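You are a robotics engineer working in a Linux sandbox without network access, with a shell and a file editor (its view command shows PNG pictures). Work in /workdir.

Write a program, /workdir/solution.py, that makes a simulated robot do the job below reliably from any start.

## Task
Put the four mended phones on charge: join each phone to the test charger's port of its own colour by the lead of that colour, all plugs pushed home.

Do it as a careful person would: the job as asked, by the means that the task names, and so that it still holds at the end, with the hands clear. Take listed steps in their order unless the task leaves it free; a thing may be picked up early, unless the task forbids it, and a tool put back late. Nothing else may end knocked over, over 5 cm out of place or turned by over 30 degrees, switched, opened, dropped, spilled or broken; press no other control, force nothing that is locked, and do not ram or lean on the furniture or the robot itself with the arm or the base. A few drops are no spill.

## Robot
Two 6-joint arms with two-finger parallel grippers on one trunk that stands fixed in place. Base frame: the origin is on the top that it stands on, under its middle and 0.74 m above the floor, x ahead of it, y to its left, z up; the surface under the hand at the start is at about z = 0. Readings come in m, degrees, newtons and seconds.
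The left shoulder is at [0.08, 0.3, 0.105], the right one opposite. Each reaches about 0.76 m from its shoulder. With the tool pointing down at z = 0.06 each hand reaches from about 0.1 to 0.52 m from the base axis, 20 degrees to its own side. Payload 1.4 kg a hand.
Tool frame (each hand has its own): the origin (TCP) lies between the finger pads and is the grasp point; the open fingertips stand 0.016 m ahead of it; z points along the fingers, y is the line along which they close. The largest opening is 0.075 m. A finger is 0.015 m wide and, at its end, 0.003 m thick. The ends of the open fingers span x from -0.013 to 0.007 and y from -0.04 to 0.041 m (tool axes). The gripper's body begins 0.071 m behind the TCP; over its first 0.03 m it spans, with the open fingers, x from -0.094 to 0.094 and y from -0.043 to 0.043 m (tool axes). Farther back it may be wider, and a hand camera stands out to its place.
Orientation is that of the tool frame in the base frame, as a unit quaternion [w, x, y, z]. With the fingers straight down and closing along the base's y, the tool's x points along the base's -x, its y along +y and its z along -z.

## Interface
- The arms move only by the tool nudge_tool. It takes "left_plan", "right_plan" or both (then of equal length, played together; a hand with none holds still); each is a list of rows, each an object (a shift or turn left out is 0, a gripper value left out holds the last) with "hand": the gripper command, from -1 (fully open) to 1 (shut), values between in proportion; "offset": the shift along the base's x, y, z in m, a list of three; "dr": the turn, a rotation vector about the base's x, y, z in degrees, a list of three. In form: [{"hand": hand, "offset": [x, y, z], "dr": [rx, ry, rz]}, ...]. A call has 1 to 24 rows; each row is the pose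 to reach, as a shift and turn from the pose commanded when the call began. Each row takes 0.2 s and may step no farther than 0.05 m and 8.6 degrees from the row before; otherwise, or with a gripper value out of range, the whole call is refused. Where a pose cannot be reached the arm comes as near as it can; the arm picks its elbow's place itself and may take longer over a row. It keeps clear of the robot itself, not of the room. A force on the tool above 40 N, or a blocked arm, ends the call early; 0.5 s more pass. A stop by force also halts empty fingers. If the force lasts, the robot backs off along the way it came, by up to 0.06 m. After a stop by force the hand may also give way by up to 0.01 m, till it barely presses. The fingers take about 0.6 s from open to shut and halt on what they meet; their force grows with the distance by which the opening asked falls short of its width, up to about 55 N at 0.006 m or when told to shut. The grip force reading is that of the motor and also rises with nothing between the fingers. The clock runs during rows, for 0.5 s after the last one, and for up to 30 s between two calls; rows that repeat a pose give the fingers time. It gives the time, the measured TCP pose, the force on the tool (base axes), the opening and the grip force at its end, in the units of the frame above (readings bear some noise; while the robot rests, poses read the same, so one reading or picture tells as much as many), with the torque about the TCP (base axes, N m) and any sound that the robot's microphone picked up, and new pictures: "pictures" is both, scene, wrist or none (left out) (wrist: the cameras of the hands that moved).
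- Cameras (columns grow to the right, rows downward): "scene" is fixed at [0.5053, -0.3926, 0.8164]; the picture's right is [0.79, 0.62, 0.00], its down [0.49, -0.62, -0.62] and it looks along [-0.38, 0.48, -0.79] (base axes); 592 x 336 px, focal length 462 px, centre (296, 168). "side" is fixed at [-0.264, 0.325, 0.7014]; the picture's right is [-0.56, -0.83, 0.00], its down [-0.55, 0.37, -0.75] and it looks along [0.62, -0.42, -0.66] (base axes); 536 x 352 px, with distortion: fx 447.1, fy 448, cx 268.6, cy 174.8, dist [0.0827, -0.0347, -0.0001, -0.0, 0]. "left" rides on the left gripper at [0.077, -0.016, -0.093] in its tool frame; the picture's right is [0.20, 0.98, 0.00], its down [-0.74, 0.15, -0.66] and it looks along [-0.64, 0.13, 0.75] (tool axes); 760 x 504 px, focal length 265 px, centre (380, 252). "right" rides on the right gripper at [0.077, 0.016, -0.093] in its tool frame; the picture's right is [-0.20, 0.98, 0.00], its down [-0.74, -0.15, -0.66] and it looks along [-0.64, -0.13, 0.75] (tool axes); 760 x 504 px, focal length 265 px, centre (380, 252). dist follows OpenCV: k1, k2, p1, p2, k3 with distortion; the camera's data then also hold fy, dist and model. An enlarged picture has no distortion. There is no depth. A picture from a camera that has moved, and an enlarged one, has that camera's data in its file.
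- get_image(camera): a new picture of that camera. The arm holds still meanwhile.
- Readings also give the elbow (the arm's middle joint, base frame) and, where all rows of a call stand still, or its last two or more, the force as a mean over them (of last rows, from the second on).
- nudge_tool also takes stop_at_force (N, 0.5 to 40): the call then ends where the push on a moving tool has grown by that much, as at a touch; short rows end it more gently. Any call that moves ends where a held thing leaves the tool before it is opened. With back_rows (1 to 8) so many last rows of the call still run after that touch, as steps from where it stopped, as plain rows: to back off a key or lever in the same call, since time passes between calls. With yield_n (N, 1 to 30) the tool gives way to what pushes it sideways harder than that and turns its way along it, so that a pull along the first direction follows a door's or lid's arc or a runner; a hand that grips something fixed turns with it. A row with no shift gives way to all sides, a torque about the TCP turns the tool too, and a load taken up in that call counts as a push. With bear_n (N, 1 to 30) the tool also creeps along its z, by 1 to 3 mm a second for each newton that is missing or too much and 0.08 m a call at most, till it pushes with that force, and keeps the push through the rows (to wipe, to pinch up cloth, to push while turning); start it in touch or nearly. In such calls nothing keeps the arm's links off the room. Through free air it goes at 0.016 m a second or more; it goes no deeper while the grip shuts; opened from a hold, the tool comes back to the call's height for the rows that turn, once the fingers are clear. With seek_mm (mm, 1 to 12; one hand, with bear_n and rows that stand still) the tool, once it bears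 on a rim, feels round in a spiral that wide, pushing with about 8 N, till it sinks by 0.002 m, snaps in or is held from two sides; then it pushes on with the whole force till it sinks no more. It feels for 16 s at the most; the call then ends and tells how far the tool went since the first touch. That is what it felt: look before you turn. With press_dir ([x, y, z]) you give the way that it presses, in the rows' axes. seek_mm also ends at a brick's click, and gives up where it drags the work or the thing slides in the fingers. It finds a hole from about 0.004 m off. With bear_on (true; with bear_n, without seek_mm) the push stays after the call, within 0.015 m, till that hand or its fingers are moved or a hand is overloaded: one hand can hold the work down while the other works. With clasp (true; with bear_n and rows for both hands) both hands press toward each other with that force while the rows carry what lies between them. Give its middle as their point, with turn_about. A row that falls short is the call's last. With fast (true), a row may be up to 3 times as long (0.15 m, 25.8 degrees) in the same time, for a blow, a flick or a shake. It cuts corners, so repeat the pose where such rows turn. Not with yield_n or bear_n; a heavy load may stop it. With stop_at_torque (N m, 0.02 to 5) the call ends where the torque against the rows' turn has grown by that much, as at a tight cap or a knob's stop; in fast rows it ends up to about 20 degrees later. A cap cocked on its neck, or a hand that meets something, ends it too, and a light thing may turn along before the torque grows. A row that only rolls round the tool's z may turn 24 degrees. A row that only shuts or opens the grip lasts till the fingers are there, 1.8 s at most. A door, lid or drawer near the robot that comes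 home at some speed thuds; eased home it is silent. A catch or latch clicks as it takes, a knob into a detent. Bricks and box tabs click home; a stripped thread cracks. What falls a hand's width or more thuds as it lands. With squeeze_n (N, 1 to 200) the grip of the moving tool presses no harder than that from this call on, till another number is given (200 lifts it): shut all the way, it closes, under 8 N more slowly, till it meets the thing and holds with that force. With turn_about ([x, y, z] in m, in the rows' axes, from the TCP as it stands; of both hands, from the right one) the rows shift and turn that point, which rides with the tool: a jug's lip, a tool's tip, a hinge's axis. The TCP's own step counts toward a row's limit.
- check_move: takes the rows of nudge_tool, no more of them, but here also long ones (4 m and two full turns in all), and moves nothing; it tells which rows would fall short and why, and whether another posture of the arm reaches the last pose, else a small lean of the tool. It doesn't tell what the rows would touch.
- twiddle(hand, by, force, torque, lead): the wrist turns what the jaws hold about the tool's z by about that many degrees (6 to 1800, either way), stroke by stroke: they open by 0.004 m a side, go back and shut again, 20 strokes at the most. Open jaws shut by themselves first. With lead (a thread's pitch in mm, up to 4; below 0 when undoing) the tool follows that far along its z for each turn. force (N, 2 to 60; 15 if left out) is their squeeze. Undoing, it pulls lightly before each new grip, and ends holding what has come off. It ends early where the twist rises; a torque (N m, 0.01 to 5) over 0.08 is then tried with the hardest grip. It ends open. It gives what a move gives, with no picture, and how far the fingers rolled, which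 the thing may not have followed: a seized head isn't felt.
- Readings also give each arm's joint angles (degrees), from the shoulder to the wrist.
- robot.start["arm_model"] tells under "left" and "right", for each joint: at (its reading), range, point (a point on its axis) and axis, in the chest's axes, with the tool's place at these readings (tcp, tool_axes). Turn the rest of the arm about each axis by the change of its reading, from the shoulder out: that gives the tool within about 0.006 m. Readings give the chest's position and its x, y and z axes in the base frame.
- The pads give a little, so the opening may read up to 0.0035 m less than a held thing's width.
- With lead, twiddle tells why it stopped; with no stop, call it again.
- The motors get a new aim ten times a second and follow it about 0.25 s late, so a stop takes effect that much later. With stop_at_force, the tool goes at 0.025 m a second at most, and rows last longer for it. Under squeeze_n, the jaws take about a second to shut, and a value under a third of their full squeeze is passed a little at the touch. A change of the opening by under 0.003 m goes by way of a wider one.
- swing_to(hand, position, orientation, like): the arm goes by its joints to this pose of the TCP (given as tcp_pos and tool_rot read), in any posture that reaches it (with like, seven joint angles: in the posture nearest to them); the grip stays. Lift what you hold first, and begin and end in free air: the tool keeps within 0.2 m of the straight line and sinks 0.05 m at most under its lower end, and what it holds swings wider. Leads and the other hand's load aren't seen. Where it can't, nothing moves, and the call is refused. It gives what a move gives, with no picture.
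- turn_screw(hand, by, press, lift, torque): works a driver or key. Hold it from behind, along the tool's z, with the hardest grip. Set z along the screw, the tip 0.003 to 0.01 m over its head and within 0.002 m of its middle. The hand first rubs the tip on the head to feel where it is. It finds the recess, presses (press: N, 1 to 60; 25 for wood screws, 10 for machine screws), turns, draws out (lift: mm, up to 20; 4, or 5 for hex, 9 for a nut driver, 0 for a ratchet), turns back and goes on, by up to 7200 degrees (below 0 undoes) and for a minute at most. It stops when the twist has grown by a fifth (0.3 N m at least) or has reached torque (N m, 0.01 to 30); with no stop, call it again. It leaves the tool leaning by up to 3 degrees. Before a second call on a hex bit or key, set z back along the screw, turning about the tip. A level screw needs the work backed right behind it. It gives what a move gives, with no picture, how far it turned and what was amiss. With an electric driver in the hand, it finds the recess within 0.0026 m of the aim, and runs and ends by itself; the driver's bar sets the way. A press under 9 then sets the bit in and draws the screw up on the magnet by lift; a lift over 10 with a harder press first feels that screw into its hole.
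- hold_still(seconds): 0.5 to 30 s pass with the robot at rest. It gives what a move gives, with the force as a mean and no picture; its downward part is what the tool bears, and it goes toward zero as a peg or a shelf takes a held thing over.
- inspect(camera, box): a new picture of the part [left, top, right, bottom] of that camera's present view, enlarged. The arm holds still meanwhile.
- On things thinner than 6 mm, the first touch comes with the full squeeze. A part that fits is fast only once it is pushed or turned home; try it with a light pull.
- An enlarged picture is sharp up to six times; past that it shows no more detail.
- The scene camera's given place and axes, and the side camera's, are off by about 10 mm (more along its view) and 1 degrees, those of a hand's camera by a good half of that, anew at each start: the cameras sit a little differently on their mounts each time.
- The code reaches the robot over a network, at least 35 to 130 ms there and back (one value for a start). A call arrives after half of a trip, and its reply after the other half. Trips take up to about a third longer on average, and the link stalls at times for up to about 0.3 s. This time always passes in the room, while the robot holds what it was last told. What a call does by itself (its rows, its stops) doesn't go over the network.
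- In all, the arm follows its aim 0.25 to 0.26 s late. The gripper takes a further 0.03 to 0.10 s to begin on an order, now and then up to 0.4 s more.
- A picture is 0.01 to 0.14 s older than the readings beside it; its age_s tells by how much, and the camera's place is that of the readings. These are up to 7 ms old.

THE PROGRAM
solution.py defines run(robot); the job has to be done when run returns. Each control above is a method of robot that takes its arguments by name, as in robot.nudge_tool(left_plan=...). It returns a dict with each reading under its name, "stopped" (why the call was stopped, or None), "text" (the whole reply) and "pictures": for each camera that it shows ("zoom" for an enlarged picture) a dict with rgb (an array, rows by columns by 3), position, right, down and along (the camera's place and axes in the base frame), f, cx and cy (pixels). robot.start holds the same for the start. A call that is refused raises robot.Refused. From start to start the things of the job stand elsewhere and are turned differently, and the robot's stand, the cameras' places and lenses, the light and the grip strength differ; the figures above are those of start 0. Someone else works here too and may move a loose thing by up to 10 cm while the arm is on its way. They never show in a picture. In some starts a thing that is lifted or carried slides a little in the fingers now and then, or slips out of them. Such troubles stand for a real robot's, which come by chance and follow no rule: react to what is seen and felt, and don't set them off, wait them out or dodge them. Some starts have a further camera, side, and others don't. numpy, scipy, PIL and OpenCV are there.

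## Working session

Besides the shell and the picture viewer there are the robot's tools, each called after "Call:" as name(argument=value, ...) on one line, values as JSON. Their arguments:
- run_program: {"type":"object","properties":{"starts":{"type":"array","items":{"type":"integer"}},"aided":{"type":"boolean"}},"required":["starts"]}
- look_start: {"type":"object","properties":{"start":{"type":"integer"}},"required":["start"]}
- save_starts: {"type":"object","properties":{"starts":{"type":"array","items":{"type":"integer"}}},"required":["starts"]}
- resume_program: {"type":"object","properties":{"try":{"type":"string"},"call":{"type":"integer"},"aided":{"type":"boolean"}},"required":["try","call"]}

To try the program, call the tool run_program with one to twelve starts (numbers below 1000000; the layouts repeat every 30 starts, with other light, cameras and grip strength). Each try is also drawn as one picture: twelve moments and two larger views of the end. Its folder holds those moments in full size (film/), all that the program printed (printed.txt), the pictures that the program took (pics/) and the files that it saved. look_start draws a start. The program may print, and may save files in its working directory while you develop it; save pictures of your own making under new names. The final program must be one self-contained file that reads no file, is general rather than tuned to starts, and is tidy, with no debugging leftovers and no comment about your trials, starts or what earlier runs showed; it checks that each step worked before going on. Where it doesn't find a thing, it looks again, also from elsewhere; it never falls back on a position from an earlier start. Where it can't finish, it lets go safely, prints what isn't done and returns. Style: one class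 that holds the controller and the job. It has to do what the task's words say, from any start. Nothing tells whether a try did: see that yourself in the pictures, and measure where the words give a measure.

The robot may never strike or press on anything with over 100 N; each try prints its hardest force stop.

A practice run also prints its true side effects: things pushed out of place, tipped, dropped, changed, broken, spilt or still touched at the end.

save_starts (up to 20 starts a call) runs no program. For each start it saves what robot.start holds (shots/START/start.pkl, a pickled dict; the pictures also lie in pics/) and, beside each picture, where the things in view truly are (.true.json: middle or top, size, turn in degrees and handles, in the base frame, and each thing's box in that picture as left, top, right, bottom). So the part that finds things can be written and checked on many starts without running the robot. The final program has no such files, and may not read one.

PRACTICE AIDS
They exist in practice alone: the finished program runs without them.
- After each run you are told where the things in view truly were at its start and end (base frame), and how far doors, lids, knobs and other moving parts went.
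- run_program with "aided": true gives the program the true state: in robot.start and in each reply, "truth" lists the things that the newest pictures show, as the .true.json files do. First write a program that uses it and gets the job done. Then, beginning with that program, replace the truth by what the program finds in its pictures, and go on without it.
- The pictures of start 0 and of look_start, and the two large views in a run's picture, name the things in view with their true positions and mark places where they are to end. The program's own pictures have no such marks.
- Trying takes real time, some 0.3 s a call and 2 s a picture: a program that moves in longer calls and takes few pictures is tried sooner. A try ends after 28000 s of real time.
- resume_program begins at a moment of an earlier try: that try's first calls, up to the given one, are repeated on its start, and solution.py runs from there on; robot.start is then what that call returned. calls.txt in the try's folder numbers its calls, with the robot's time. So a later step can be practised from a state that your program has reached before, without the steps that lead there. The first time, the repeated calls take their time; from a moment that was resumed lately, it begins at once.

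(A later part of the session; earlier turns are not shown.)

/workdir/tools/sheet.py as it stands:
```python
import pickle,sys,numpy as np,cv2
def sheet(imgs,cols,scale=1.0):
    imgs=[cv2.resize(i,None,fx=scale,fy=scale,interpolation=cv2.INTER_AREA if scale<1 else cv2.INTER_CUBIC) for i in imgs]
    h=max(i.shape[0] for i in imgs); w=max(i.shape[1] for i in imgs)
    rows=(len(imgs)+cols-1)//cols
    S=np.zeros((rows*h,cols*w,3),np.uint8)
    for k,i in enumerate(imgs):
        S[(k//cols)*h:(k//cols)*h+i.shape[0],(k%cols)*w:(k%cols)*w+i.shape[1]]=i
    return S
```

```bash
cd /workdir && cat src/d_job.py
```

```text
    # ------------------------------------------------------------ finding the plugs

    def fixtures(self, pic):
        """Mask of the charger, the phones and the plugs that sit in them."""
        mask = np.zeros(pic["rgb"].shape[:2], np.uint8)
        for name, port in self.ports.items():
            boxes = [([0.075, 0, 0.002], [0.080, 0.042, 0.014]) if name[1] == "narrow"
                     else ([0.04, 0, 0.003], [0.044, 0.022, 0.020])]
            if name in self.done:
                boxes.append(([-0.014, 0, 0], [0.018, 0.013, 0.007]))
            for centre, half in boxes:
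                corners = apply(inv(pic["pose"]) @ port, centre + CORNERS * half)
                if (corners[:, 2] > 0.01).all():
                    cv2.fillConvexPoly(mask, cv2.convexHull(project(pic, corners).astype(np.int32)), 1)
        return mask > 0

    def spot_plugs(self, pic):
        """Note the cables and the loose plugs that a picture shows."""
        camera, hidden = inv(pic["pose"]), self.fixtures(pic)
        seen, masks = table_view(pic, hidden | finger_mask(pic))
        turns = [camera[:3, :3] @ rot([0, 0, yaw]) for yaw in np.radians(np.arange(0, 360, 9))]
        for colour, mask in masks.items():
            cells = np.round((self.cables[colour] - TABLE[0, 0, :2]) / 0.001).astype(int)
            points = TABLE[::2, ::2, :2][mask[::2, ::2] > 0]
            self.cables[colour] = np.vstack([self.cables[colour][~seen[cells[:, 1], cells[:, 0]]], points])
            kinds = [kind for kind in KINDS if (colour, kind) not in self.done]
            cover = hidden | other_colours(pic, colour)
            matches = [match_plug(pic, colour, apply(camera, place), turns, kinds, hidden=cover)
                       for place in (thick_patches(mask) if kinds else [])]
            found = {}
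            for score, kind, pose in sorted(matches, key=lambda match: -match[0]):
                pose = pic["pose"] @ pose
                if score > 0.62 and kind not in found and all(gap(pose, other)[0] > 0.018 for other in found.values()):
                    found[kind] = pose
                    self.note_plug((colour, kind), pose, score - 0.5 * gap(pose, pic["pose"])[0])

    def note_plug(self, name, pose, score):
        """Keep the best sighting of a plug since the last move; of two names for one thing the better one wins."""
        partner = partner_of(name)
        twin = partner in self.plugs and gap(self.plugs[partner], pose)[0] < 0.012
        self.note("   sees", name, round(score, 2), fmt(pose))
        if score > max(self.scores.get(name, 0), twin * self.scores.get(partner, 0)):
            self.plugs[name] = level([*pose[:2, 3], BODY[name[1]][2] / 2], heading(pose))
            self.scores[name] = score
            if twin:
                self.forget(partner)

    def forget(self, name):
        self.plugs.pop(name, None)
        self.scores.pop(name, None)

    def overlook(self, hand, x, y):
        """Look down on the table round a place."""
        side = self.arms[hand]["side"]
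        for tilt, height in ((0, 0.10), (0, 0.085), (10, 0.10), (20, 0.10)):
            pose = frame([np.clip(x, 0.21, self.row[0, 3] - 0.06), side * np.clip(side * y, -0.03, 0.30), height],
                         hand_axes(0, tilt))
            if self.can_reach(hand, pose):
                self.travel(hand, pose, grip=-1)
                return self.spot_plugs(self.look(hand))

    def looker(self, y):
        """The hand to look at a place with: the one at work, if it gets there."""
        active = [hand for hand, arm in self.arms.items() if not arm["parked"] and arm["side"] * y > -0.08]
        return active[0] if active else HANDS[int(y < 0)]

    def look_for(self, name, hand=None):
        """Look at a plug's last place, and forget the plug if it is not there."""
        x, y = self.plugs[name][:2, 3]
        self.overlook(hand or self.looker(y), x - 0.01, y)
        if name not in self.scores:
            self.forget(name)

    def find_missing(self):
        """Look all over the table for plugs whose place is not known."""
        middle = self.middle()
        for back, y in ((0.10, -0.20), (0.10, -0.06), (0.10, 0.08), (0.10, 0.22), (0.19, 0.22), (0.19, 0.08),
                        (0.19, -0.06), (0.19, -0.20), (0.10, -0.32), (0.06, -0.13), (0.06, 0.0), (0.06, 0.15),
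                        (0.10, 0.34)):
            if self.searched or len(self.plugs) + len(self.done) == len(self.ports):
                return
            self.overlook(self.looker(middle[1, 3] + y), middle[0, 3] - back, middle[1, 3] + y)
        self.searched = True

    def check_ports(self):
        """Look at all ports again; those that turn out empty are no longer counted as done."""
        for hand in HANDS:
            for across in (0.02, 0.17):
                self.view_row(hand, 0.05, across, 0.09, 0, 25)

    # ------------------------------------------------------------ handling a plug

    def measure_plug(self, hand, name, plug, zoom, slack, touching=False):
        """A close look at a plug that lies near this pose; gives its pose.

        With the fingertips touching the table, they tell how far off the plug is, unless its outline speaks against it.
        """
        colour, kind = name
        pic = self.look_at(hand, plug[:3, 3], zoom)
        guess, cover = inv(pic["pose"]) @ plug, other_colours(pic, colour)
        turns = [guess[:3, :3] @ rot([0, 0, yaw]) for yaw in np.radians(np.arange(-16, 17, 4))]
        score, _, pose = match_plug(pic, colour, guess[:3, 3], turns, [kind], slack, cover)
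        fits = [(1.0, fit_plug(pic, colour, kind, pose, [0.005, 0.005, 0.003, 3, 1, 8], hidden=cover))]
        if touching:
            camera, middle = pic["pose"][2, 3], apply(self.tool(hand), TIP)[2] + BODY[kind][2] / 2
            down = frame(pose[:3, 3] * (camera - middle) / (camera - (pic["pose"] @ pose)[2, 3]), pose[:3, :3])
            fits.append((1.15, fit_plug(pic, colour, kind, down, [0.005, 0.005, 0.0002, 3, 1, 8], hidden=cover)))
        if all(not fit or fit["share"] < 0.55 for _, fit in fits):
            fits.append((0.8, fit_plug(pic, colour, kind, pose, [0.005, 0.005, 0.005, 20, 8, 8], hidden=cover)))
        fit = max(fits, key=lambda item: item[0] * item[1]["share"] if item[1] else 0)[1]
        self.note("  close", round(score, 2), fit and (round(fit["share"], 2), fmt(pic["pose"] @ fit["pose"])), *[f and f"{f['share']:.2f}" for _, f in fits])
        if score < 0.5 or not fit or fit["share"] < 0.25:
            raise Trouble("the plug is not where it was")
        return unrolled(pic["pose"] @ fit["pose"])

    def pick(self, hand, name):
        """Grip a plug across its body, with the fingertips on the table, and lift it."""
        arm, kind, plug = self.arms[hand], name[1], self.plugs[name]
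        grip, sink = grip_pose(kind), 0.004
        self.travel(hand, frame([0, 0, 0.03]) @ plug @ grip, grip=1 - 2 * (BODY[kind][1] + 0.013) / FULL_OPENING)
        plug = self.measure_plug(hand, name, plug, 3.5, 0.018)
        for attempt in range(3):
            self.go(hand, frame([0, 0, 0.012]) @ plug @ grip, frame([0, 0, -sink]) @ plug @ grip,
                    step=0.004, learn=False)
            plug = self.measure_plug(hand, name, plug, 4.5, 0.008, touching=True)
            off = apply(inv(plug) @ self.tool(hand), TIP) - apply(grip, TIP)
            self.note("  down", off * 1e3, fmt(inv(plug @ grip) @ self.tool(hand)))
            if abs(off[0]) < 0.003 and abs(off[1]) < 0.004 and off[2] < 0.0025:
                break
            if off[2] > 0.007 or attempt == 2:
                raise Trouble("the fingers do not get round the plug")
            sink += 0.003 * (off[2] > 0.002)
        held = inv(self.tool(hand)) @ plug
        held = frame(held[:3, 3] * [1, 0, 1], rot([0, np.arctan2(held[0, 2], held[0, 0]), 0]))
        self.held = {"hand": hand, "name": name, "pose": held}
        self.cables[name[0]] = np.zeros((0, 2))
        self.searched = False
        self.send(hand, [arm["aim"]] * 3, grip=1)
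        self.check_grip()
        self.go(hand, frame([-0.012, 0, 0.018]) @ self.tool(hand), step=0.008, learn=False)

    def check_grip(self):
        width = self.reading[self.held["hand"] + "_grip_width"]
        self.note("  width", width)
        if not -0.0032 < width - BODY[self.held["name"][1]][1] < 0.0008:
            raise Trouble("the plug is not in the fingers as it should be")

    def nose(self):
        """Pose of the tip of the held plug."""
        return self.tool(self.held["hand"]) @ self.held["pose"] @ nose_of(self.held["name"][1])

    def tool_for(self, pose, offset=(0, 0, 0)):
        """The tool's pose that puts the held plug's tip at an offset from a pose."""
        return pose @ frame(offset) @ inv(self.held["pose"] @ nose_of(self.held["name"][1]))

    def track_held(self, pic):
        """Follow a small slip of the plug in the fingers, as far as it shows across the line of sight."""
        mount = self.arms[pic["hand"]]["mount"]
        guess = inv(mount) @ self.held["pose"]
        fit = fit_plug(pic, *self.held["name"], guess, [0.002, 0.0001, 0.001, 0.1, 3, 0.1], ends_only=True)
        slip = fit and fit["pose"][:3, 3] - guess[:3, 3]
        slip = fit and slip - (slip @ unit(guess[:3, 3])) * unit(guess[:3, 3])
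        self.note("  held", fit and (round(fit["share"], 2), round(np.linalg.norm(slip) * 1e3, 1), fmt(inv(guess) @ fit["pose"])))
        if not fit or fit["share"] < 0.1 or np.linalg.norm(slip) > 0.0025:
            raise Trouble("the plug has slipped in the fingers")
        self.held["pose"] = mount @ frame(slip) @ guess

    def carry(self, pose):
        """Take the held plug over the other leads; pose is the tool's."""
        hand = self.held["hand"]
        self.go(hand, raised(self.tool(hand), CARRY_HEIGHT), raised(pose, CARRY_HEIGHT), pose, step=0.018, turn=4.0)
        self.check_grip()

    def let_go(self):
        """Open the fingers a little and draw them up."""
        hand, (_, kind) = self.held["hand"], self.held["name"]
        self.held = None
        self.open_to(hand, BODY[kind][1] + 0.010)
        self.go(hand, frame([-0.006, 0, 0.022]) @ self.tool(hand), step=0.008, learn=False)

    def put_down(self, place):
        """Lay the held plug on the table at a pose."""
        name = self.held["name"]
        pose = place @ inv(self.held["pose"])
        self.carry(frame([0, 0, 0.015]) @ pose)
        self.go(self.held["hand"], pose, step=0.005, learn=False)
        self.let_go()
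        self.plugs[name] = place

    # ------------------------------------------------------------ plugging in

    def view_port(self):
        """With the plug beside its port, measure the port; gives its pose."""
        hand, name = self.held["hand"], self.held["name"]
        arm, port = self.arms[hand], self.ports[name]
        aside = arm["side"] * (BODY[name[1]][1] / 2 + 0.020)
        for offset in ([-0.030, aside, 0.016], [-0.028, aside * 1.3, 0.026], [-0.030, -aside * 1.4, 0.020]):
            if not self.can_reach(hand, self.tool_for(port, offset)):
                continue
            self.carry(self.tool_for(port, offset))
            pic = self.look_at(hand, port[:3, 3], 6)
            cover = body_outline(pic, inv(arm["mount"]) @ self.held["pose"], name[1], tip=True)
            found = match_port(pic, *name, inv(pic["pose"]) @ port, cover, 0.009)
            fit = found and fit_port(pic, *name, found[0], 0.006, reach=0.001)
            self.note("  port", found and round(found[1] * 1e3), fit and (round(fit["share"], 2), fmt(inv(port) @ pic["pose"] @ fit["pose"])))
            if fit and fit["share"] > 0.65:
                return frame((pic["pose"] @ fit["pose"])[:3, 3], port[:3, :3])
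        raise Trouble("the port cannot be seen")

    def sight(self, port, pic, reach):
        """Correct a port's place by what shows of it between the fingers, ahead of the held plug."""
        name = self.held["name"]
        cover = body_outline(pic, inv(self.arms[pic["hand"]]["mount"]) @ self.held["pose"], name[1], tip=True)
        found = match_port(pic, *name, inv(pic["pose"]) @ port, cover, reach)
        self.note("  sight", found and (round(found[1] * 1e3), fmt(inv(port) @ pic["pose"] @ found[0])))
        if found and found[1] > 0.009:
            port = pic["pose"] @ found[0]
        self.note("    nose", fmt(inv(port) @ self.nose()))
        return port

    def line_up(self, port, offset):
        """Bring the plug's tip on to the line of sight through its port.

        An error in depth does no harm along that line. Gives the port's corrected pose and the line's direction.
        """
        hand = self.held["hand"]
        way = port[:3, :3].T @ (self.nose()[:3, 3] - self.camera(hand)[:3, 3])
        way /= way[0]
        gate = offset - 0.005 * way
        height = max(0.0, (inv(port) @ self.nose())[2, 3] - 0.002)
        self.go(hand, self.tool_for(port, [-0.026, 0, height]), self.tool_for(port, [-0.024, gate[1], 0]),
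                self.tool_for(port, [-0.018, gate[1], 0]), step=0.003)
        pic = self.look_at(hand, apply(self.nose(), [-0.008, 0, 0]), 6)
        self.track_held(pic)
        port = self.sight(port, pic, 0.004)
        self.go(hand, self.tool_for(port, [-0.012, gate[1], 0.0005]), step=0.0015)
        port = self.sight(port, self.look_at(hand, apply(self.nose(), [-0.008, 0, 0]), 6), 0.002)
        for attempt in range(4):
            back = [self.tool_for(port, gate - [0.007, 0, 0])] * bool(attempt)
            self.go(hand, *back, self.tool_for(port, gate), step=0.0015)
            miss = (inv(port) @ self.nose())[:3, 3] - gate
            self.note("    gate", fmt(inv(port) @ self.nose()))
            if np.linalg.norm(miss - miss[0] * way) < 0.0008 + 0.0002 * attempt:
                break
        return port, way

    def push_home(self, port, offset, way):
        """Lead the tip on to the port, then bear on it. Tells whether the plug snapped in."""
        hand, kind = self.held["hand"], self.held["name"][1]
        arm = self.arms[hand]
        touch = offset + 0.004 * way
        self.go(hand, self.tool_for(port, touch), step=0.001, learn=False)
        self.note("  touch", fmt(inv(port) @ self.nose()))
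        self.look_at(hand, apply(self.nose(), [-0.008, 0, 0]), 6)
        path = self.plan(hand, [self.tool_for(port, [SHELL[kind] + 0.002, *touch[1:]])], least=10)
        if path is None:
            raise Trouble(f"the {hand} arm cannot reach")
        pose, jac = forward(arm["chain"], path[-1], True)
        lever = pose[:3, :3] @ (self.held["pose"] @ nose_of(kind))[:3, 3]
        give = jac.T @ np.r_[port[:3, 0], np.cross(lever, port[:3, 0])] / STIFFNESS
        force = 13.0
        with suppress(Trouble):
            self.follow(hand, path, learn=False, loads=np.outer(np.linspace(0, 1, len(path)) ** 1.5 * force, give))
            self.note("  press", force, fmt(inv(port) @ self.nose()), [l for l in self.reading["text"].split("\n") if "heard" in l])
            if "snap" not in self.reading["text"]:
                force += 4
                self.send(hand, [arm["aim"] + give * more for more in (1.5, 3, 4, 4)])
                self.note("  press", force, fmt(inv(port) @ self.nose()), [l for l in self.reading["text"].split("\n") if "heard" in l])
        snapped = "snap" in self.reading["text"]
        rest = self.solve(hand, frame(-0.00012 * force * port[:3, 0]) @ self.tool(hand)) + arm["edges"].mean(0)
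        self.send(hand, [arm["aim"] + (rest - arm["aim"]) * share for share in (0.3, 0.6, 0.85, 1)])
        self.note("  rest", fmt(inv(port) @ self.nose()))
        return snapped

    def insert(self):
        """Put the held plug into its port and let go of it."""
        hand, name = self.held["hand"], self.held["name"]
        port = self.view_port()
        for y, z in ((0, 0.0005), (0, 0.002), (0, -0.001), (0.001, 0.001), (-0.001, 0.001)):
            offset = np.array([0, y, z])
            port, way = self.line_up(port, offset)
            home = self.push_home(port, offset, way)
            self.note("TRY", hand, name, (y, z), home)
            if home:
                self.done.add(name)
                self.forget(name)
                self.let_go()
                return
            self.go(hand, frame(-0.012 * port[:3, 0]) @ self.tool(hand), step=0.002, learn=False)
            self.check_grip()
        raise Trouble("the plug does not go in")
```

```bash
cd /workdir && cat src/e_plan.py src/z_dev.py scratch/e12.py mk.sh
```

```text
    # ------------------------------------------------------------ choosing the next move

    def seat(self, name):
        """Pose of a plug that is pushed home."""
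        return self.ports[name] @ frame([-BODY[name[1]][0] / 2, 0, 0])

    def takers(self, name, plug):
        """The hands that can grip a plug at this pose."""
        key = name[1], plug.round(3).tobytes()
        if key not in self.reach:
            grip = plug @ grip_pose(name[1])
            self.reach[key] = [hand for hand in HANDS if self.can_reach(hand, grip, raised(grip, TRAVEL_HEIGHT))]
        return self.reach[key]

    def carriers(self, name, plug, place=None):
        """The hands that can take a plug from this pose to a place, or else into its port; the best one first."""
        place = frame([0.015, 0, 0]) @ self.seat(name) if place is None else place
        hands = [hand for hand in self.takers(name, plug) if hand in self.takers(name, place)]
        return sorted(hands, key=lambda hand: -self.arms[hand]["side"] * (plug[1, 3] + 2 * place[1, 3]))

    def side_of(self, name):
        """Whether a plug lay to the left (1) or right (-1) of its partner at first; its cable is untwisted so."""
        wide, narrow = (self.plugs.get((name[0], kind)) for kind in KINDS)
        if name[0] not in self.sides and wide is not None and narrow is not None:
            self.sides[name[0]] = np.sign(apply(inv(wide), narrow[:3, 3])[1])
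        return self.sides.get(name[0], 0) * (1 if name[1] == "narrow" else -1)

    def depth(self, plug):
        """How far a plug lies from the row of ports."""
        return -apply(inv(self.row), plug[:3, 3])[0]

    def span(self, colour):
        """Plan view of a lead once it is plugged in."""
        return lead_shape(*(self.seat((colour, kind)) for kind in KINDS))

    def is_under(self, colour, name, plug):
        """Whether a lead, once plugged in, hangs over a plug at this pose, or over where its partner tows it."""
        poses = [plug]
        if name[1] == "narrow" and partner_of(name) not in self.done:
            poses.append(towed(plug, self.seat(partner_of(name)), self.side_of(name)))
        return min(outside(pose, self.span(colour)) for pose in poses) < 0.032

    def crowds(self, colour, name):
        """Whether a lead lies where the fingers have to come down for a plug."""
        return colour != name[0] and room_round(self.plugs[name], self.cables[colour]) < BODY[name[1]][1] / 2 + 0.008

    def lead_order(self):
        """The order of the loose leads that needs the fewest plugs moved out of the way."""
        colours = [colour for colour in COLOURS if any(name[0] == colour for name in self.plugs)]
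        costs = np.zeros((len(colours), len(colours)))
        for first, colour in enumerate(colours):
            for name, plug in self.plugs.items():
                second = colours.index(name[0])
                if second != first:
                    aside = frame([self.depth(plug) - SIDING, 0, 0]) @ plug
                    costs[first, second] += (self.depth(plug) < SIDING - 0.02 and self.is_under(colour, name, plug))
                    costs[first, second] += self.PEN * self.is_under(colour, name, aside)
                    costs[second, first] += 0.9 * self.crowds(colour, name) + 0.3 * self.setbacks[name]
                    costs[second, first] += 5.0 * ((colour, "wide") in self.done)
        best = min(permutations(range(len(colours))), key=lambda order: np.triu(costs[np.ix_(order, order)]).sum())
        return [colours[k] for k in best]

    def clutter(self, name, places, aside):
        """For each place, how much the other leads speak against laying a plug there; those aside are yet to move."""
        others = [colour for colour in COLOURS if colour != name[0]]
        cables = np.vstack([self.cables[colour] for colour in others])
        heads = {key: plug for key, plug in self.plugs.items() if key[0] != name[0]}
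        lanes = [[self.row[0, 3] - SIDING, plug[1, 3]] for key, plug in heads.items() if key in aside]
        points = np.reshape([plug[:2, 3] for plug in heads.values()] + lanes, (-1, 2))
        loops = [lead_shape(*(heads[colour, kind] for kind in KINDS)) for colour in others
                 if all((colour, kind) in heads for kind in KINDS)]
        spans = [self.span(colour) for colour in others if (colour, "narrow") in self.done]
        return np.array([
            np.interp(room_round(place, cables, (-0.02, -0.005, 0.01)), [0.008, 0.02, 0.04], [1.5, 0.4, 0])
            + np.interp(room_round(place, points, np.arange(-0.08, 0.01, 0.01)), [0.015, 0.045], [2.5, 0])
            + 1.0 * any(outside(place, loop) < 0 for loop in loops)
            + 3.0 * any(outside(place, span) < 0.03 for span in spans) for place in places])

    def resting_place(self, name, aside):
        """The best place to lay a plug out of the way, on its own side of its partner: (cost, pose or None)."""
        plug, partner, side = self.plugs[name], partner_of(name), self.side_of(name)
        other = self.seat(partner) if partner in self.done else self.plugs.get(partner)
        across, choices = np.arange(-0.30, 0.33, 0.01), []
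        for depth in (0.09, 0.12, 0.15, 0.18) if partner in self.done else (SIDING, SIDING + 0.02):
            places = [self.middle() @ frame([-depth, y, BODY[name[1]][2] / 2 - PORT_HEIGHT]) for y in across]
            costs = self.clutter(name, places, aside)
            y = np.array([place[1, 3] for place in places])
            if partner in aside:
                costs += np.interp(y - side * 0.06, y, costs + 15 * np.abs(y - other[1, 3]), 9, 9)
            for cost, place in zip(costs + 15 * np.abs(y - plug[1, 3]), places):
                cost += 5.0 * abs(depth - self.depth(plug)) + 3.0 * (gap(place, plug)[0] < 0.02)
                if other is not None:
                    cost += np.interp(side * apply(inv(other), place[:3, 3])[1], [0.0, 0.03, 0.055], [6, 2, 0])
                    cost += 30 * max(0.0, gap(place, other)[0] - TETHER)
                choices.append((cost, place))
        for cost, place in sorted(choices, key=lambda choice: choice[0]):
            if self.carriers(name, plug, place) and (partner not in self.done or self.carriers(name, place)):
                return cost, place
        return np.inf, None

    def next_move(self):
        """The next move: (name of a plug, place to lay it or None to plug it in)."""
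        order = self.lead_order()
        name = next((order[0], kind) for kind in KINDS if (order[0], kind) in self.plugs)
        aside = [key for key, plug in self.plugs.items() if key[0] != name[0] and self.shifts[key] < 3
                 and self.depth(plug) < SIDING - 0.02 and self.is_under(name[0], key, plug)]
        if not aside or all(any(self.crowds(colour, key) for colour in order) for key in aside):
            first = aside[0] if aside else name
            crowd = [key for key in self.plugs if self.crowds(key[0], first) and self.shifts[key] < 2
                     and not any(self.crowds(colour, key) for colour in order)]
            aside = sorted(crowd, key=lambda key: gap(self.plugs[key], self.plugs[first])[0])[:1] or aside
        if not aside and not self.carriers(name, self.plugs[name]):
            aside = [name]
        self.note("PLAN", order, aside)
        moves = []
        for key in aside:
            cost, place = self.resting_place(key, aside)
            cost += self.setbacks[key] + 5.0 * any(self.crowds(colour, key) for colour in order)
            moves += [(cost, key, place)] * (place is not None)
        return min(moves, key=lambda move: move[0])[1:] if moves else (name, None)

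    # ------------------------------------------------------------ the job

    def make(self, name, place):
        """Plug a plug in, or lay it at a place; where that fails, the plug goes back to where it lay."""
        hands = self.carriers(name, self.plugs[name], place)
        self.note("MOVE", *hands[:1] or ["none"], name, fmt(self.plugs[name]), "->", place is not None and fmt(place))
        try:
            if not hands:
                raise Trouble("no hand can reach the plug")
            self.pick(hands[0], name)
            if place is None:
                self.insert()
            else:
                self.put_down(place)
                self.shifts[name] += 1
            self.setbacks[name] = 0
        except Trouble as trouble:
            self.note("TROUBLE", trouble)
            self.setbacks[name] += 1
            self.put_back()
        self.scores.clear()

    def put_back(self):
        """Lay a held plug back where it was picked up, or just let go if it is no longer held properly."""
        if self.held:
            try:
                self.check_grip()
                self.put_down(self.plugs[self.held["name"]])
            except Trouble:
                if self.held:
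                    self.let_go()

    def choose(self):
        """The next move, once the plugs that it depends on have been seen afresh; None if no loose plug is found."""
        for _ in range(12):
            self.find_missing()
            if not self.plugs:
                return None
            name, place = self.next_move()
            needed = list(self.plugs) if name[1] == "wide" and place is None else [name]
            stale = [key for key in needed if key not in self.scores]
            if not stale:
                break
            self.look_for(min(stale, key=lambda key: self.arms[self.looker(self.plugs[key][1, 3])]["parked"]))
        return (name, place) if name in self.plugs else None

    def work(self):
        """Look, choose a move and make it, till all plugs are in."""
        for _ in range(self.MOVES):
            if len(self.done) == len(self.ports):
                self.check_ports()
                if len(self.done) == len(self.ports):
                    return
            move = self.choose()
            if move is None or self.setbacks[move[0]] > 2:
                return
            self.make(*move)
            self.checkpoint()
            for name in (move[0], partner_of(move[0])):
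                if name in self.plugs and name not in self.scores:
                    self.look_for(name)

    PEN = 5.0
    MOVES = 20

    def checkpoint(self):
        pass


import pickle, time, traceback, copy, os
np.set_printoptions(precision=2, suppress=True, linewidth=170)
LOG=open('log.txt','w'); print(os.getcwd(),file=LOG)
class Link:
    def __init__(self, robot): self._r=robot; self.n=0; self.start=robot.start; self.Refused=robot.Refused; self.truth={}
    def __getattr__(self, name):
        f=getattr(self._r,name)
        def g(**k):
            self.n+=1
            r=f(**k)
            if r.get('truth'):
                t=r['truth']; t=t['things'] if isinstance(t,dict) else t
                self.truth={x['name']:x for x in t}
            return r
        return g
class Dev(PhoneCharging):
    def __init__(self, robot, resume=None):
        robot=Link(robot); self.pics=[]; self.marks={}
        if resume:
            n,st=pickle.load(open(f'/workdir/runs/{resume[0]}/dev.pkl','rb'))['marks'][resume[1]]
            self.__dict__.update(st); self.robot=robot; robot.n=n
        else: super().__init__(robot)
    def note(self, *w): print(f"[{self.reading['clock']:.0f}|{self.robot.n}]", *w, file=LOG, flush=True)
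    def look(self, *a, **k):
        pic = super().look(*a, **k)
        d={k: v for k, v in pic.items() if k!='rgb'}; d.update(mount=self.arms[pic['hand']]['mount'].copy(), clock=self.reading['clock'], n=self.robot.n, truth=self.robot.truth, width=self.reading[pic['hand']+'_grip_width'])
        self.pics.append(d)
        return pic
    def state(self):
        st={k: v for k, v in self.__dict__.items() if k not in ('robot', 'pics', 'marks')}
        st['reading']={k:v for k,v in st['reading'].items() if k!='pictures'}
        return copy.deepcopy(st)
    def mark(self, name):
        self.marks[name]=(self.robot.n,self.state()); self.note('MARK',name,self.robot.n)
    def checkpoint(self):
        self.mark(f'm{len(self.marks)}'); self.dump()
    def dump(self):
        pickle.dump(dict(pics=self.pics, state=self.state(), marks=self.marks), open('dev.pkl', 'wb'))
def fmt(T): return f"{T[:3,3]*1e3} {np.degrees(rotvec(T[:3,:3]))}"
RESUME=None
def run(robot):
    job = Dev(robot, RESUME)
    try: experiment(job)
    except Exception as e: traceback.print_exc(file=LOG); LOG.flush(); print('EXC',repr(e)[:80])
    job.dump()
def tr(job,colour,cam='scene',box=None):
    if cam: job.robot.inspect(camera=cam,box=box) if box else job.robot.get_image(camera=cam)
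    out=[]
    for k in (f'narrow {colour} plug',f'wide {colour} plug'):
        t=job.robot.truth.get(k); out.append(t and f"{(np.array(t['centre'])*1e3).astype(int)} yaw {t.get('yaw',0)+90:.0f} tilt {t.get('tilt')} z {t.get('foot_top_z')}")
    job.note('   TRUE',*out)
def experiment(job):
    if not RESUME: job.survey(); job.mark('survey')
    job.work()
    job.mark('end')
    for h in HANDS:
        if not job.arms[h]['parked']: job.park(h)
    print('done',len(job.done))
#!/bin/bash
cd /workdir; cat src/[a-y]_*.py src/z_dev.py "$@" > solution.py; python3 -m py_compile solution.py; date
```

```bash
cd /workdir && cat scratch/lay.py scratch/plan2.py; for t in mv ins sm ov ed; do echo "--- $t"; cat tools/$t.py; done; ls shots | tr '\n' ' '; ls runs | tail -15
```

```text
exec(open('/workdir/tools/dev.py').read())
out=[]
COL=dict(red=(40,40,220),green=(40,160,40),blue=(220,80,30),yellow=(0,190,230))
for s in range(30):
    T={}
    for f in glob.glob(f'/workdir/shots/{s}/pics/*.true.json'):
        for t in json.load(open(f))['things']: T[t['name']]=t
    im=np.full((250,440,3),255,np.uint8)
    def P(p): return (int((0.42-p[1])*550),int((0.50-p[0])*550))
    off=dict(green=.215,red=.127,blue=-.127,yellow=-.215)
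    ph=([(T[c+' phone']['centre'],c) for c in off if c+' phone' in T]+[([0.56,0.275],'green')])[0]; fx=ph[0][0]-0.074; cy=ph[0][1]-off[ph[1]]
    for c,y in list(off.items())+[('red',.054),('green',.018),('yellow',-.018),('blue',-.054)]:
        w=0.036 if abs(y)>0.1 else 0.013
        cv2.rectangle(im,P((fx,cy+y+w)),P((fx+0.03,cy+y-w)),COL[c],-1)
    for c in COL:
        ends=[]
        for k,W in (('wide',9),('narrow',5)):
            t=T.get(f'{k} {c} plug')
            if not t: continue
            a=np.radians(t['yaw']+90); d=np.array([np.cos(a),np.sin(a),0]); m=np.array(t['centre'])
            cv2.line(im,P(m-d*0.012),P(m+d*0.015),COL[c],W); ends.append((m,d))
        if len(ends)==2:
            d=ends[0][1]; mid=(ends[0][0]+ends[1][0])/2-d*0.105; r=(ends[0][0]-ends[1][0])/2
            pts=[ends[0][0]]+[mid+r*np.cos(a)-d*0.036*np.sin(a) for a in np.linspace(0,np.pi,9)]+[ends[1][0]]
            cv2.polylines(im,[np.array([P(p) for p in pts])],False,COL[c],2)
    cv2.circle(im,P((0.08,0.3)),8,(0,0,0),-1); cv2.circle(im,P((0.08,-0.3)),8,(0,0,0),-1)
    cv2.putText(im,str(s),(5,22),0,0.8,(0,0,0),2); cv2.rectangle(im,(0,0),(439,249),(0,0,0),1); out.append(im)
save(out,5,0.85)
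exec(open('/workdir/scratch/plan1.py').read().split("def cables")[0])
def cables(j):
    for c in COLOURS:
        P=[j.seat((c,k)) if (c,k) in j.done else j.plugs[c,k] for k in KINDS]
        pts=lead_shape(*P); t=np.linspace(0,len(pts)-1,150); pts=np.c_[[np.interp(t,np.arange(len(pts)),pts[:,a]) for a in (0,1)]].T
        j.cables[c]=np.vstack([pts]+[apply(p,CORNERS*[.012,.007,0])[:,:2] for p in P])
PhoneCharging.PEN=float(sys.argv[1])
for s in map(int,sys.argv[2:]):
    j,fx,cy=setup(s); out=[]; t0=time.time()
    for _ in range(20):
        if not j.plugs: break
        cables(j); name,place=j.next_move(); p=partner_of(name)
        if place is None:
            out.append(f"{name[0][0].upper()}{name[1][0]}"); j.done.add(name); j.plugs.pop(name)
            if p in j.plugs: j.plugs[p]=towed(j.plugs[p],j.seat(name),j.side_of(p))
        else:
            out.append(f"{name[0][0]}{name[1][0]}({(j.plugs[name][1,3]-cy)*1e3:.0f}>{(place[1,3]-cy)*1e3:.0f}|{j.clutter(name,[place],[])[0]:.1f})"); j.plugs[name]=place; j.shifts[name]+=1
    print(s,len(out),*out,flush=True)
--- mv
#!/usr/bin/env python3
"""compact move list: mv.py RUN [starts]"""
import sys,glob,re
for f in sorted(glob.glob(f'/workdir/runs/{sys.argv[1]}_start*/log.txt'),key=lambda f:int(f.split('start')[1].split('/')[0])):
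    s=f.split('start')[1].split('/')[0]
    if len(sys.argv)>2 and s not in sys.argv[2:]: continue
    out=[]
    for l in open(f):
        w=l.split()
        if len(w)<2: continue
        n=w[0].strip('[]').split('|')[-1]
        if w[1]=='MOVE':
            v=[[float(x) for x in g.split()] for g in re.findall(r'\[([^\]|]*)\]',l.split(']',1)[1])]
            out.append(f"\n  {n} {w[2][0]}:{w[3][2].upper()}{w[4][1]}({v[0][0]:.0f},{v[0][1]:.0f},{v[1][2]:.0f})"+(f">({v[2][0]:.0f},{v[2][1]:.0f},{v[3][2]:.0f})" if len(v)>2 else ''))
        elif w[1]=='TRY': out.append('IN' if 'True' in l else 'miss')
        elif w[1] in('TROUBLE','SEND','LOST','NOTE'): out.append(f'!{n} '+' '.join(w[2:])[:60])
        elif 'Error' in l or 'Trouble:' in l: out.append('\n  '+l.strip()[:150])
    print('==',s,' '.join(out).replace('\n  ',' | ') if len(sys.argv)<=2 else ' '.join(out))
--- ins
import sys,glob,re,numpy as np
np.set_printoptions(precision=1,suppress=True,linewidth=170)
def vec(l): return np.array([float(x) for x in re.findall(r'\[([^\]|]*)\]',l.split(']',1)[1])[0].split()])
rows=[]
for run in sys.argv[2:]:
  for f in sorted(glob.glob(f'/workdir/runs/{run}*/log.txt')):
    last={}
    for l in open(f):
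        w=l.split()
        if len(w)<2: continue
        if w[1] in('touch','rest','down','nose','gate'): last[w[1]]=vec(l)
        if w[1]=='press': last['F']=float(w[2])
        if w[1]=='TRY':
            ok='True' in l; r=(f.split('/')[-2][9:],l.split(']')[0].split('|')[1],w[2][0],w[3][2:-2],w[4][1],ok,dict(last)); rows.append(r)
            if sys.argv[1]=='v' or (sys.argv[1]=='f' and not ok): print(*r[:6],l.split(') (')[1].split(')')[0],'down',last['down'],'gate',last.get('gate',last.get('nose')),'touch',last['touch'],'rest',last['rest'],last['F'])
for h in 'lr':
  for k in 'wn':
    s=[r[6] for r in rows if r[2]==h and r[4]==k and r[5]]
    if s: print(h,k,len(s),'of',len([r for r in rows if r[2]==h and r[4]==k]),*[f"{n} {np.mean([x[n] for x in s],0)}±{np.std([x[n] for x in s],0)}" for n in ('down','touch','rest')],'F',np.bincount([int((x['F']-13)/3) for x in s]))
--- sm
#!/usr/bin/env python3
"""sm.py cols scale RUN:n,n,n RUN:n ... : pictures at or before call numbers (upright)"""
exec(open('/workdir/tools/dev.py').read())
ims=[]
for a in sys.argv[3:]:
    r,ns=a.split(':'); D=load(r)
    for n in ns.split(','):
        n=max(p['n'] for p in D['pics'] if p['n']<=int(n))
        p=get(D,n); im=bgr(p,min(1.6,150/p['rgb'].mean()))[::-1,::-1].copy(); cv2.putText(im,f'{r}:{n}',(5,28),0,1,(255,255,255),2); ims.append(im)
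save(ims,int(sys.argv[1]),float(sys.argv[2]))
--- ov
#!/usr/bin/env python3
"""ov.py cols scale RUN:n,n,.. : top views merged from the overlook pictures taken just before each call number"""
import os
exec(open('/workdir/tools/dev.py').read())
def top(D,pics,sc=int(os.environ.get("SC",1000))):
    st=D['state']; c=np.mean([p[:3,3] for p in st['ports'].values()],0)
    y,x=np.meshgrid(c[1]+0.31-np.arange(int(0.62*sc))/sc, c[0]+0.02-np.arange(int(0.30*sc))/sc)
    P=np.stack([x,y,0*x+0.004],-1); out=np.zeros(x.shape+(3,),np.uint8); best=np.full(x.shape,1e9)
    for p in pics:
        L=apply(inv(p['pose']),P); u=project(p,L); ok=in_picture(p,u)&(L[...,2]>0.02)
        rgb=sample(p['rgb'].astype(np.float32),u); d=np.linalg.norm(P-p['pose'][:3,3],axis=-1)+1e3*(sample(finger_mask(p).astype(np.float32),u)>0.5)
        sel=ok&(d<best); out[sel]=rgb[sel][:,::-1]; best[sel]=d[sel]
    return out
ims=[]
for a in sys.argv[3:]:
    r,ns=a.split(':'); D=load(r)
    for n in ns.split(','):
        pics=[]
        for p in [p for p in D['pics'] if p['n']<=int(n)][::-1]:
            if p['f']<400: pics.append(get(D,p['n']))
            elif pics: break
        im=top(D,pics); cv2.putText(im,f'{r}:{n}',(5,25),0,0.8,(255,255,255),2); ims.append(im)
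save(ims,int(sys.argv[1]),float(sys.argv[2]))
--- ed
def sub(p,*pairs):
    p='/workdir/src/'+p; s=open(p).read()
    for a,b in pairs:
        assert s.count(a)==1,(p,a,s.count(a)); s=s.replace(a,b)
    open(p,'w').write(s)
def block(p,a,b,new):
    p='/workdir/src/'+p; s=open(p).read(); i=s.index(a); j=s.index(b,i+1) if b else len(s); open(p,'w').write(s[:i]+new+s[j:])
0 1 10 11 12 13 14 15 16 17 18 19 2 20 21 22 23 24 25 26 27 28 29 3 4 5 6 7 8 9 023_start1
023_start2
023_start6
024_start0
024_start1
024_start12
024_start16
024_start18
024_start2
024_start20
024_start23
024_start27
024_start6
024_start8
024_start9
```

```bash
cd /workdir && python3 tools/mv.py 024 2>&1 | cut -c1-600
```

```text
== 0  | 42 l:Rw(280,203,-27)>(193,210,1) !49 None clock: 77.7 !49 the left arm did not get through its move  | 55 l:Yn(291,135,-27)>(194,160,1) !63 the fingers do not get round the plug  | 65 l:Rn(312,265,-27)>(191,310,1) !72 None clock: 121.5 !72 the left arm did not get through its move  | 78 l:Rw(272,204,-18)>(193,220,1) !85 None clock: 145.4 !85 the left arm did not get through its move  | 91 l:Rn(305,267,-18)>(191,290,1) !100 None clock: 174.1 !100 the left arm did not get through its move  | 106 l:Yn(293,134,-27)>(194,160,1)  | 122 l:Rw(272,203,-18)>(193,210,1)  | 139 l:Gw(369,-56,-0) IN
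== 1  | 40 l:Rw(369,223,36)>(237,172,2)  | 54 l:Yn(373,106,-27)>(238,132,2)  | 70 l:Gw(396,-15,-36) IN  | 91 l:Gn(353,-73,-36) miss IN  | 132 r:Bw(383,-193,27) IN  | 158 r:Bn(388,-183,-45) !170 the plug has slipped in the fingers  | 176 r:Bn(386,-183,-45) !186 the plug has slipped in the fingers  | 192 r:Bn(386,-183,-45) !202 the plug has slipped in the fingers
== 2  | 40 l:Yw(324,45,-36)>(242,50,1)  | 52 l:Yn(348,109,-27)>(240,130,1)  | 69 l:Gw(396,-37,18) IN  | 96 l:Gn(415,-91,-18) IN  | 123 r:Bw(310,-46,18) IN  | 150 r:Bn(387,-129,-18) IN  | 176 l:Yw(211,106,-27) IN  | 197 r:Yn(340,115,36) IN  | 222 r:Rw(362,-46,108) !226 the plug is not where it was  | 229 r:Rw(363,-35,117) !241 the plug has slipped in the fingers  | 249 r:Rw(365,-33,117) !258 the fingers do not get round the plug
== 6  | 44 l:Yn(401,168,-9)>(206,168,0)  | 56 l:Gn(319,6,0)>(227,8,0)  | 73 r:Bw(359,-168,27) IN  | 94 r:Bn(374,-188,-36) miss IN  | 134 l:Yw(364,115,9) IN  | 155 r:Yn(296,148,45) IN  | 181 l:Gw(281,56,-18) IN  | 208 l:Gn(340,-76,-45) IN  | 238 l:Rw(218,71,0) IN  | 260 l:Rn(306,116,27) IN  | 303 n:Bn(256,121,-162) !303 no hand can reach the plug  | 305 n:Bn(257,120,-162) !305 no hand can reach the plug  | 307 n:Bn(256,119,-162) !307 no hand can reach the plug
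== 8  | 42 l:Yn(371,89,9)>(218,82,0)  | 58 l:Rw(286,185,-27) miss IN  | 93 l:Rn(336,227,63) IN  | 118 l:Gw(369,-25,-9) IN  | 140 l:Gn(358,-91,-36) miss miss IN  | 192 l:Yw(222,22,9) IN  | 214 r:Yn(262,128,72) miss IN  | 251 r:Bw(261,-110,9) IN  | 273 r:Bn(304,-189,-63) IN
== 9  | 42 l:Yw(376,91,-18)>(222,93,1)  | 56 l:Rw(321,196,-27)>(239,203,1)  | 73 l:Gw(338,-23,-27) IN  | 96 l:Gn(314,-84,-54) miss IN  | 136 r:Bw(406,-47,-18) IN  | 158 r:Bn(405,-112,-18) IN  | 183 l:Yw(220,97,-0) IN  | 204 r:Yn(284,163,81) IN  | 230 l:Rw(235,204,-0) IN  | 253 l:Rn(286,241,81) IN
== 12  | 42 r:Bw(270,-112,9)>(186,-121,1)  | 55 r:Gn(285,-30,27)>(185,-61,1)  | 72 l:Yw(326,32,-9) IN  | 94 r:Yn(343,105,-0) IN  | 123 l:Rw(265,218,-18) IN  | 145 l:Rn(294,271,54) IN  | 168 l:Gw(254,41,-0) IN  | 192 l:Gn(220,-68,-81) IN  | 215 r:Bw(181,-122,0) IN  | 237 l:Bn(228,-166,-81) IN
== 16  | 40 l:Gw(349,6,27)>(238,4,3)  | 56 l:Yw(378,128,-9) IN  | 78 r:Yn(364,141,36) IN  | 103 l:Rw(306,198,-0) IN  | 126 l:Rn(321,243,63) IN  | 147 l:Gw(237,9,0) IN  | 168 l:Gn(292,-75,-63) miss IN  | 203 r:Bw(290,-127,-18) IN  | 224 l:Bn(289,-198,-81)>(290,-154,3)  | 239 r:Bn(316,-165,-45) IN
== 18  | 44 l:Yn(320,72,-18)>(238,83,-0)  | 58 l:Rw(358,185,-27)>(238,183,-0)  | 70 l:Yn(239,90,18)>(218,93,-0)  | 89 l:Gw(365,-29,-9) IN  | 115 l:Gn(352,-96,-36) IN  | 144 r:Yw(264,11,9) IN  | 166 r:Yn(248,109,90) miss IN  | 207 l:Rw(235,179,0) miss IN  | 243 l:Rn(293,224,72) IN  | 269 r:Bw(276,-153,0) miss IN  | 302 r:Bn(311,-204,-63) IN
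== 20  | 42 r:Bw(343,-187,0)>(229,-187,1)  | 57 l:Gn(393,-2,0)>(227,3,1)  | 72 r:Yw(283,-40,-18) miss miss miss miss IN  | 140 r:Yn(369,64,18) IN  | 163 l:Gw(294,62,-18)>(226,63,1)  | 181 l:Rw(390,150,36) IN  | 203 l:Rn(360,209,45) IN  | 225 l:Gw(223,65,-0) IN  | 250 l:Gn(302,-79,-45) IN  | 274 r:Bw(228,-188,9) !281 stopped in row 1 (right hand): the force on the tool passed  !281 the right arm did not get through its move  | 287 r:Bw(233,-184,18) !292 stopped in row 1 (right hand): the force on the tool passed  !292 the right arm did not get through its move  | 296 r:Bw(233,-182,18) IN  | 320
== 23  | 42 l:Yn(343,70,9)>(247,68,-0)  | 58 l:Rn(396,225,18)>(248,218,-0)  | 75 l:Gw(413,-11,-9) IN  | 99 l:Gn(395,-77,-18) IN  | 128 r:Bw(323,-151,18) miss IN  | 163 r:Bn(357,-202,-54) IN  | 188 r:Yw(343,1,18) miss miss IN  | 234 r:Yn(278,110,72) miss miss IN  | 283 l:Rw(259,161,9) IN  | 306 l:Rn(277,224,81) IN
== 27  | 39 r:Gw(314,-25,27)>(209,-22,2)  | 53 r:Bw(376,-162,-36)>(211,-72,2)  | 67 l:Yw(343,46,9) miss IN  | 100 r:Yn(335,125,36) IN  | 126 r:Rw(348,-59,63) miss miss miss miss IN  | 206 r:Rn(213,82,117)>(239,119,2)  | 221 l:Rn(251,136,45) IN  | 245 l:Gw(207,-20,18) IN  | 270 l:Gn(255,-117,-63) IN  | 295 l:Bw(258,161,63) IN  | 320 l:Bn(275,-152,-72)>(248,-140,2)  | 335 r:Bn(262,-151,-45) IN  | 372 l:Yn(339,-82,-108)>(241,49,2) !378 the plug is not where it was  | 382 l:Yn(337,-84,-108)>(241,49,2) !388 the plug is not where it was  | 392 l:Yn(337,-84,-108)>(241,49,2) !398 the plug is not where
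```

```bash
cd /workdir && python3 scratch/lay.py && cat tools/dev.py scratch/plan1.py | head -80
```

```text
import sys,pickle,time,json,glob; sys.path.insert(0,'/workdir/tools')
from sheet import *
exec(''.join(open(_f).read() for _f in sorted(glob.glob('/workdir/src/[a-y]_*.py'))))
np.set_printoptions(precision=2,suppress=True,linewidth=170)
def fmt(T): return f"{T[:3,3]*1e3} {np.degrees(rotvec(T[:3,:3]))}"
def load(run):
    d='/workdir/runs/'+(run if 'start' in run else run.replace('_','_start'))
    D=pickle.load(open(d+'/dev.pkl','rb'))
    files=[f for f in sorted(glob.glob(d+'/pics/*.png'),key=lambda f:int(f.split('/')[-1].split('_')[0])) if not f.split('/')[-1].startswith('000') and 'scene' not in f and 'side' not in f]
    files=files[len(files)-len(D['pics']):]
    for p,f in zip(D['pics'],files): p['file']=f
    D['dir']=d
    return D
def get(D,n):
    p=dict([p for p in D['pics'] if p['n']==n][0]); p['rgb']=cv2.imread(p['file'])[...,::-1].copy(); return p
def bgr(p,gain=1.0): return np.clip(p['rgb'][...,::-1]*gain,0,255).astype(np.uint8).copy()
def poly(img,pts,col=(255,255,255),closed=True): cv2.polylines(img,[(np.asarray(pts)*16).astype(np.int32)],closed,col,1,cv2.LINE_AA,4)
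def dots(img,pts,col=(0,255,255)):
    for u in pts: cv2.circle(img,tuple((u*16).astype(int)),16,col,-1,cv2.LINE_AA,4)
def crop(img,u,h=120):
    u=np.asarray(u).astype(int); P=cv2.copyMakeBorder(img,h,h,h,h,0); return P[u[1]:u[1]+2*h,u[0]:u[0]+2*h]
def save(ims,cols=4,scale=1.0,name='a'): cv2.imwrite(f'/workdir/scratch/{name}.png',sheet(ims,cols,scale))
exec(open('/workdir/scratch/reach2.py').read().split("if __name__")[0])
def setup(s):
    r=R(); r.start=pickle.load(open(f'/workdir/shots/{s}/start.pkl','rb')); j=PhoneCharging(r); T=truth(s)
    ph=([(T[c+' phone']['centre'],c) for c in off if c+' phone' in T]+[([0.459,0.275],'green')])[0]; fx=ph[0][0]-0.074; cy=ph[0][1]-off[ph[1]]
    j.row=level([fx,0,0.031],0)
    for c in COLOURS:
        for k in KINDS:
            j.ports[c,k]=level([fx,cy+(off if k=='narrow' else offw)[c],0.031],0)
            t=T[f'{k} {c} plug']; j.plugs[c,k]=level(t['centre'],np.radians(t['yaw']+90))
    return j,fx,cy
def cables(j):
    for c in COLOURS:
        P=[j.seat((c,k)) if (c,k) in j.done else j.plugs[c,k] for k in KINDS]
        pts=lead_shape(*P); t=np.linspace(0,len(pts)-1,150); pts=np.c_[[np.interp(t,np.arange(len(pts)),pts[:,a]) for a in (0,1)]].T
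        j.cables[c]=np.vstack([np.c_[pts,np.full(150,0.002)]]+[[[*p[:2,3],0.007]] for p in P])
for s in map(int,sys.argv[1:]):
    j,fx,cy=setup(s); out=[]; log=[]; j.note=lambda *w: log.append(w); t0=time.time()
    for _ in range(16):
        if not j.plugs: break
        cables(j); m=j.next_move(); name,place=m; cost=log[-1][1][0][0]
        p=partner_of(name)
        if place is None:
            out.append(f"{name[0][0].upper()}{name[1][0]}"+(f"{cost}" if cost>1.2 else '')); j.done.add(name); j.plugs.pop(name)
            if p in j.plugs: j.plugs[p]=towed(j.plugs[p],j.seat(name))
        else:
            out.append(f"{name[0][0]}{name[1][0]}>({(place[1,3]-cy)*1e3:.0f},{(fx-place[0,3])*1e3:.0f}){cost}"); j.plugs[name]=place; j.shifts[name]+=1
    print(s,len(out),*out,f'{time.time()-t0:.0f}s',flush=True)
```

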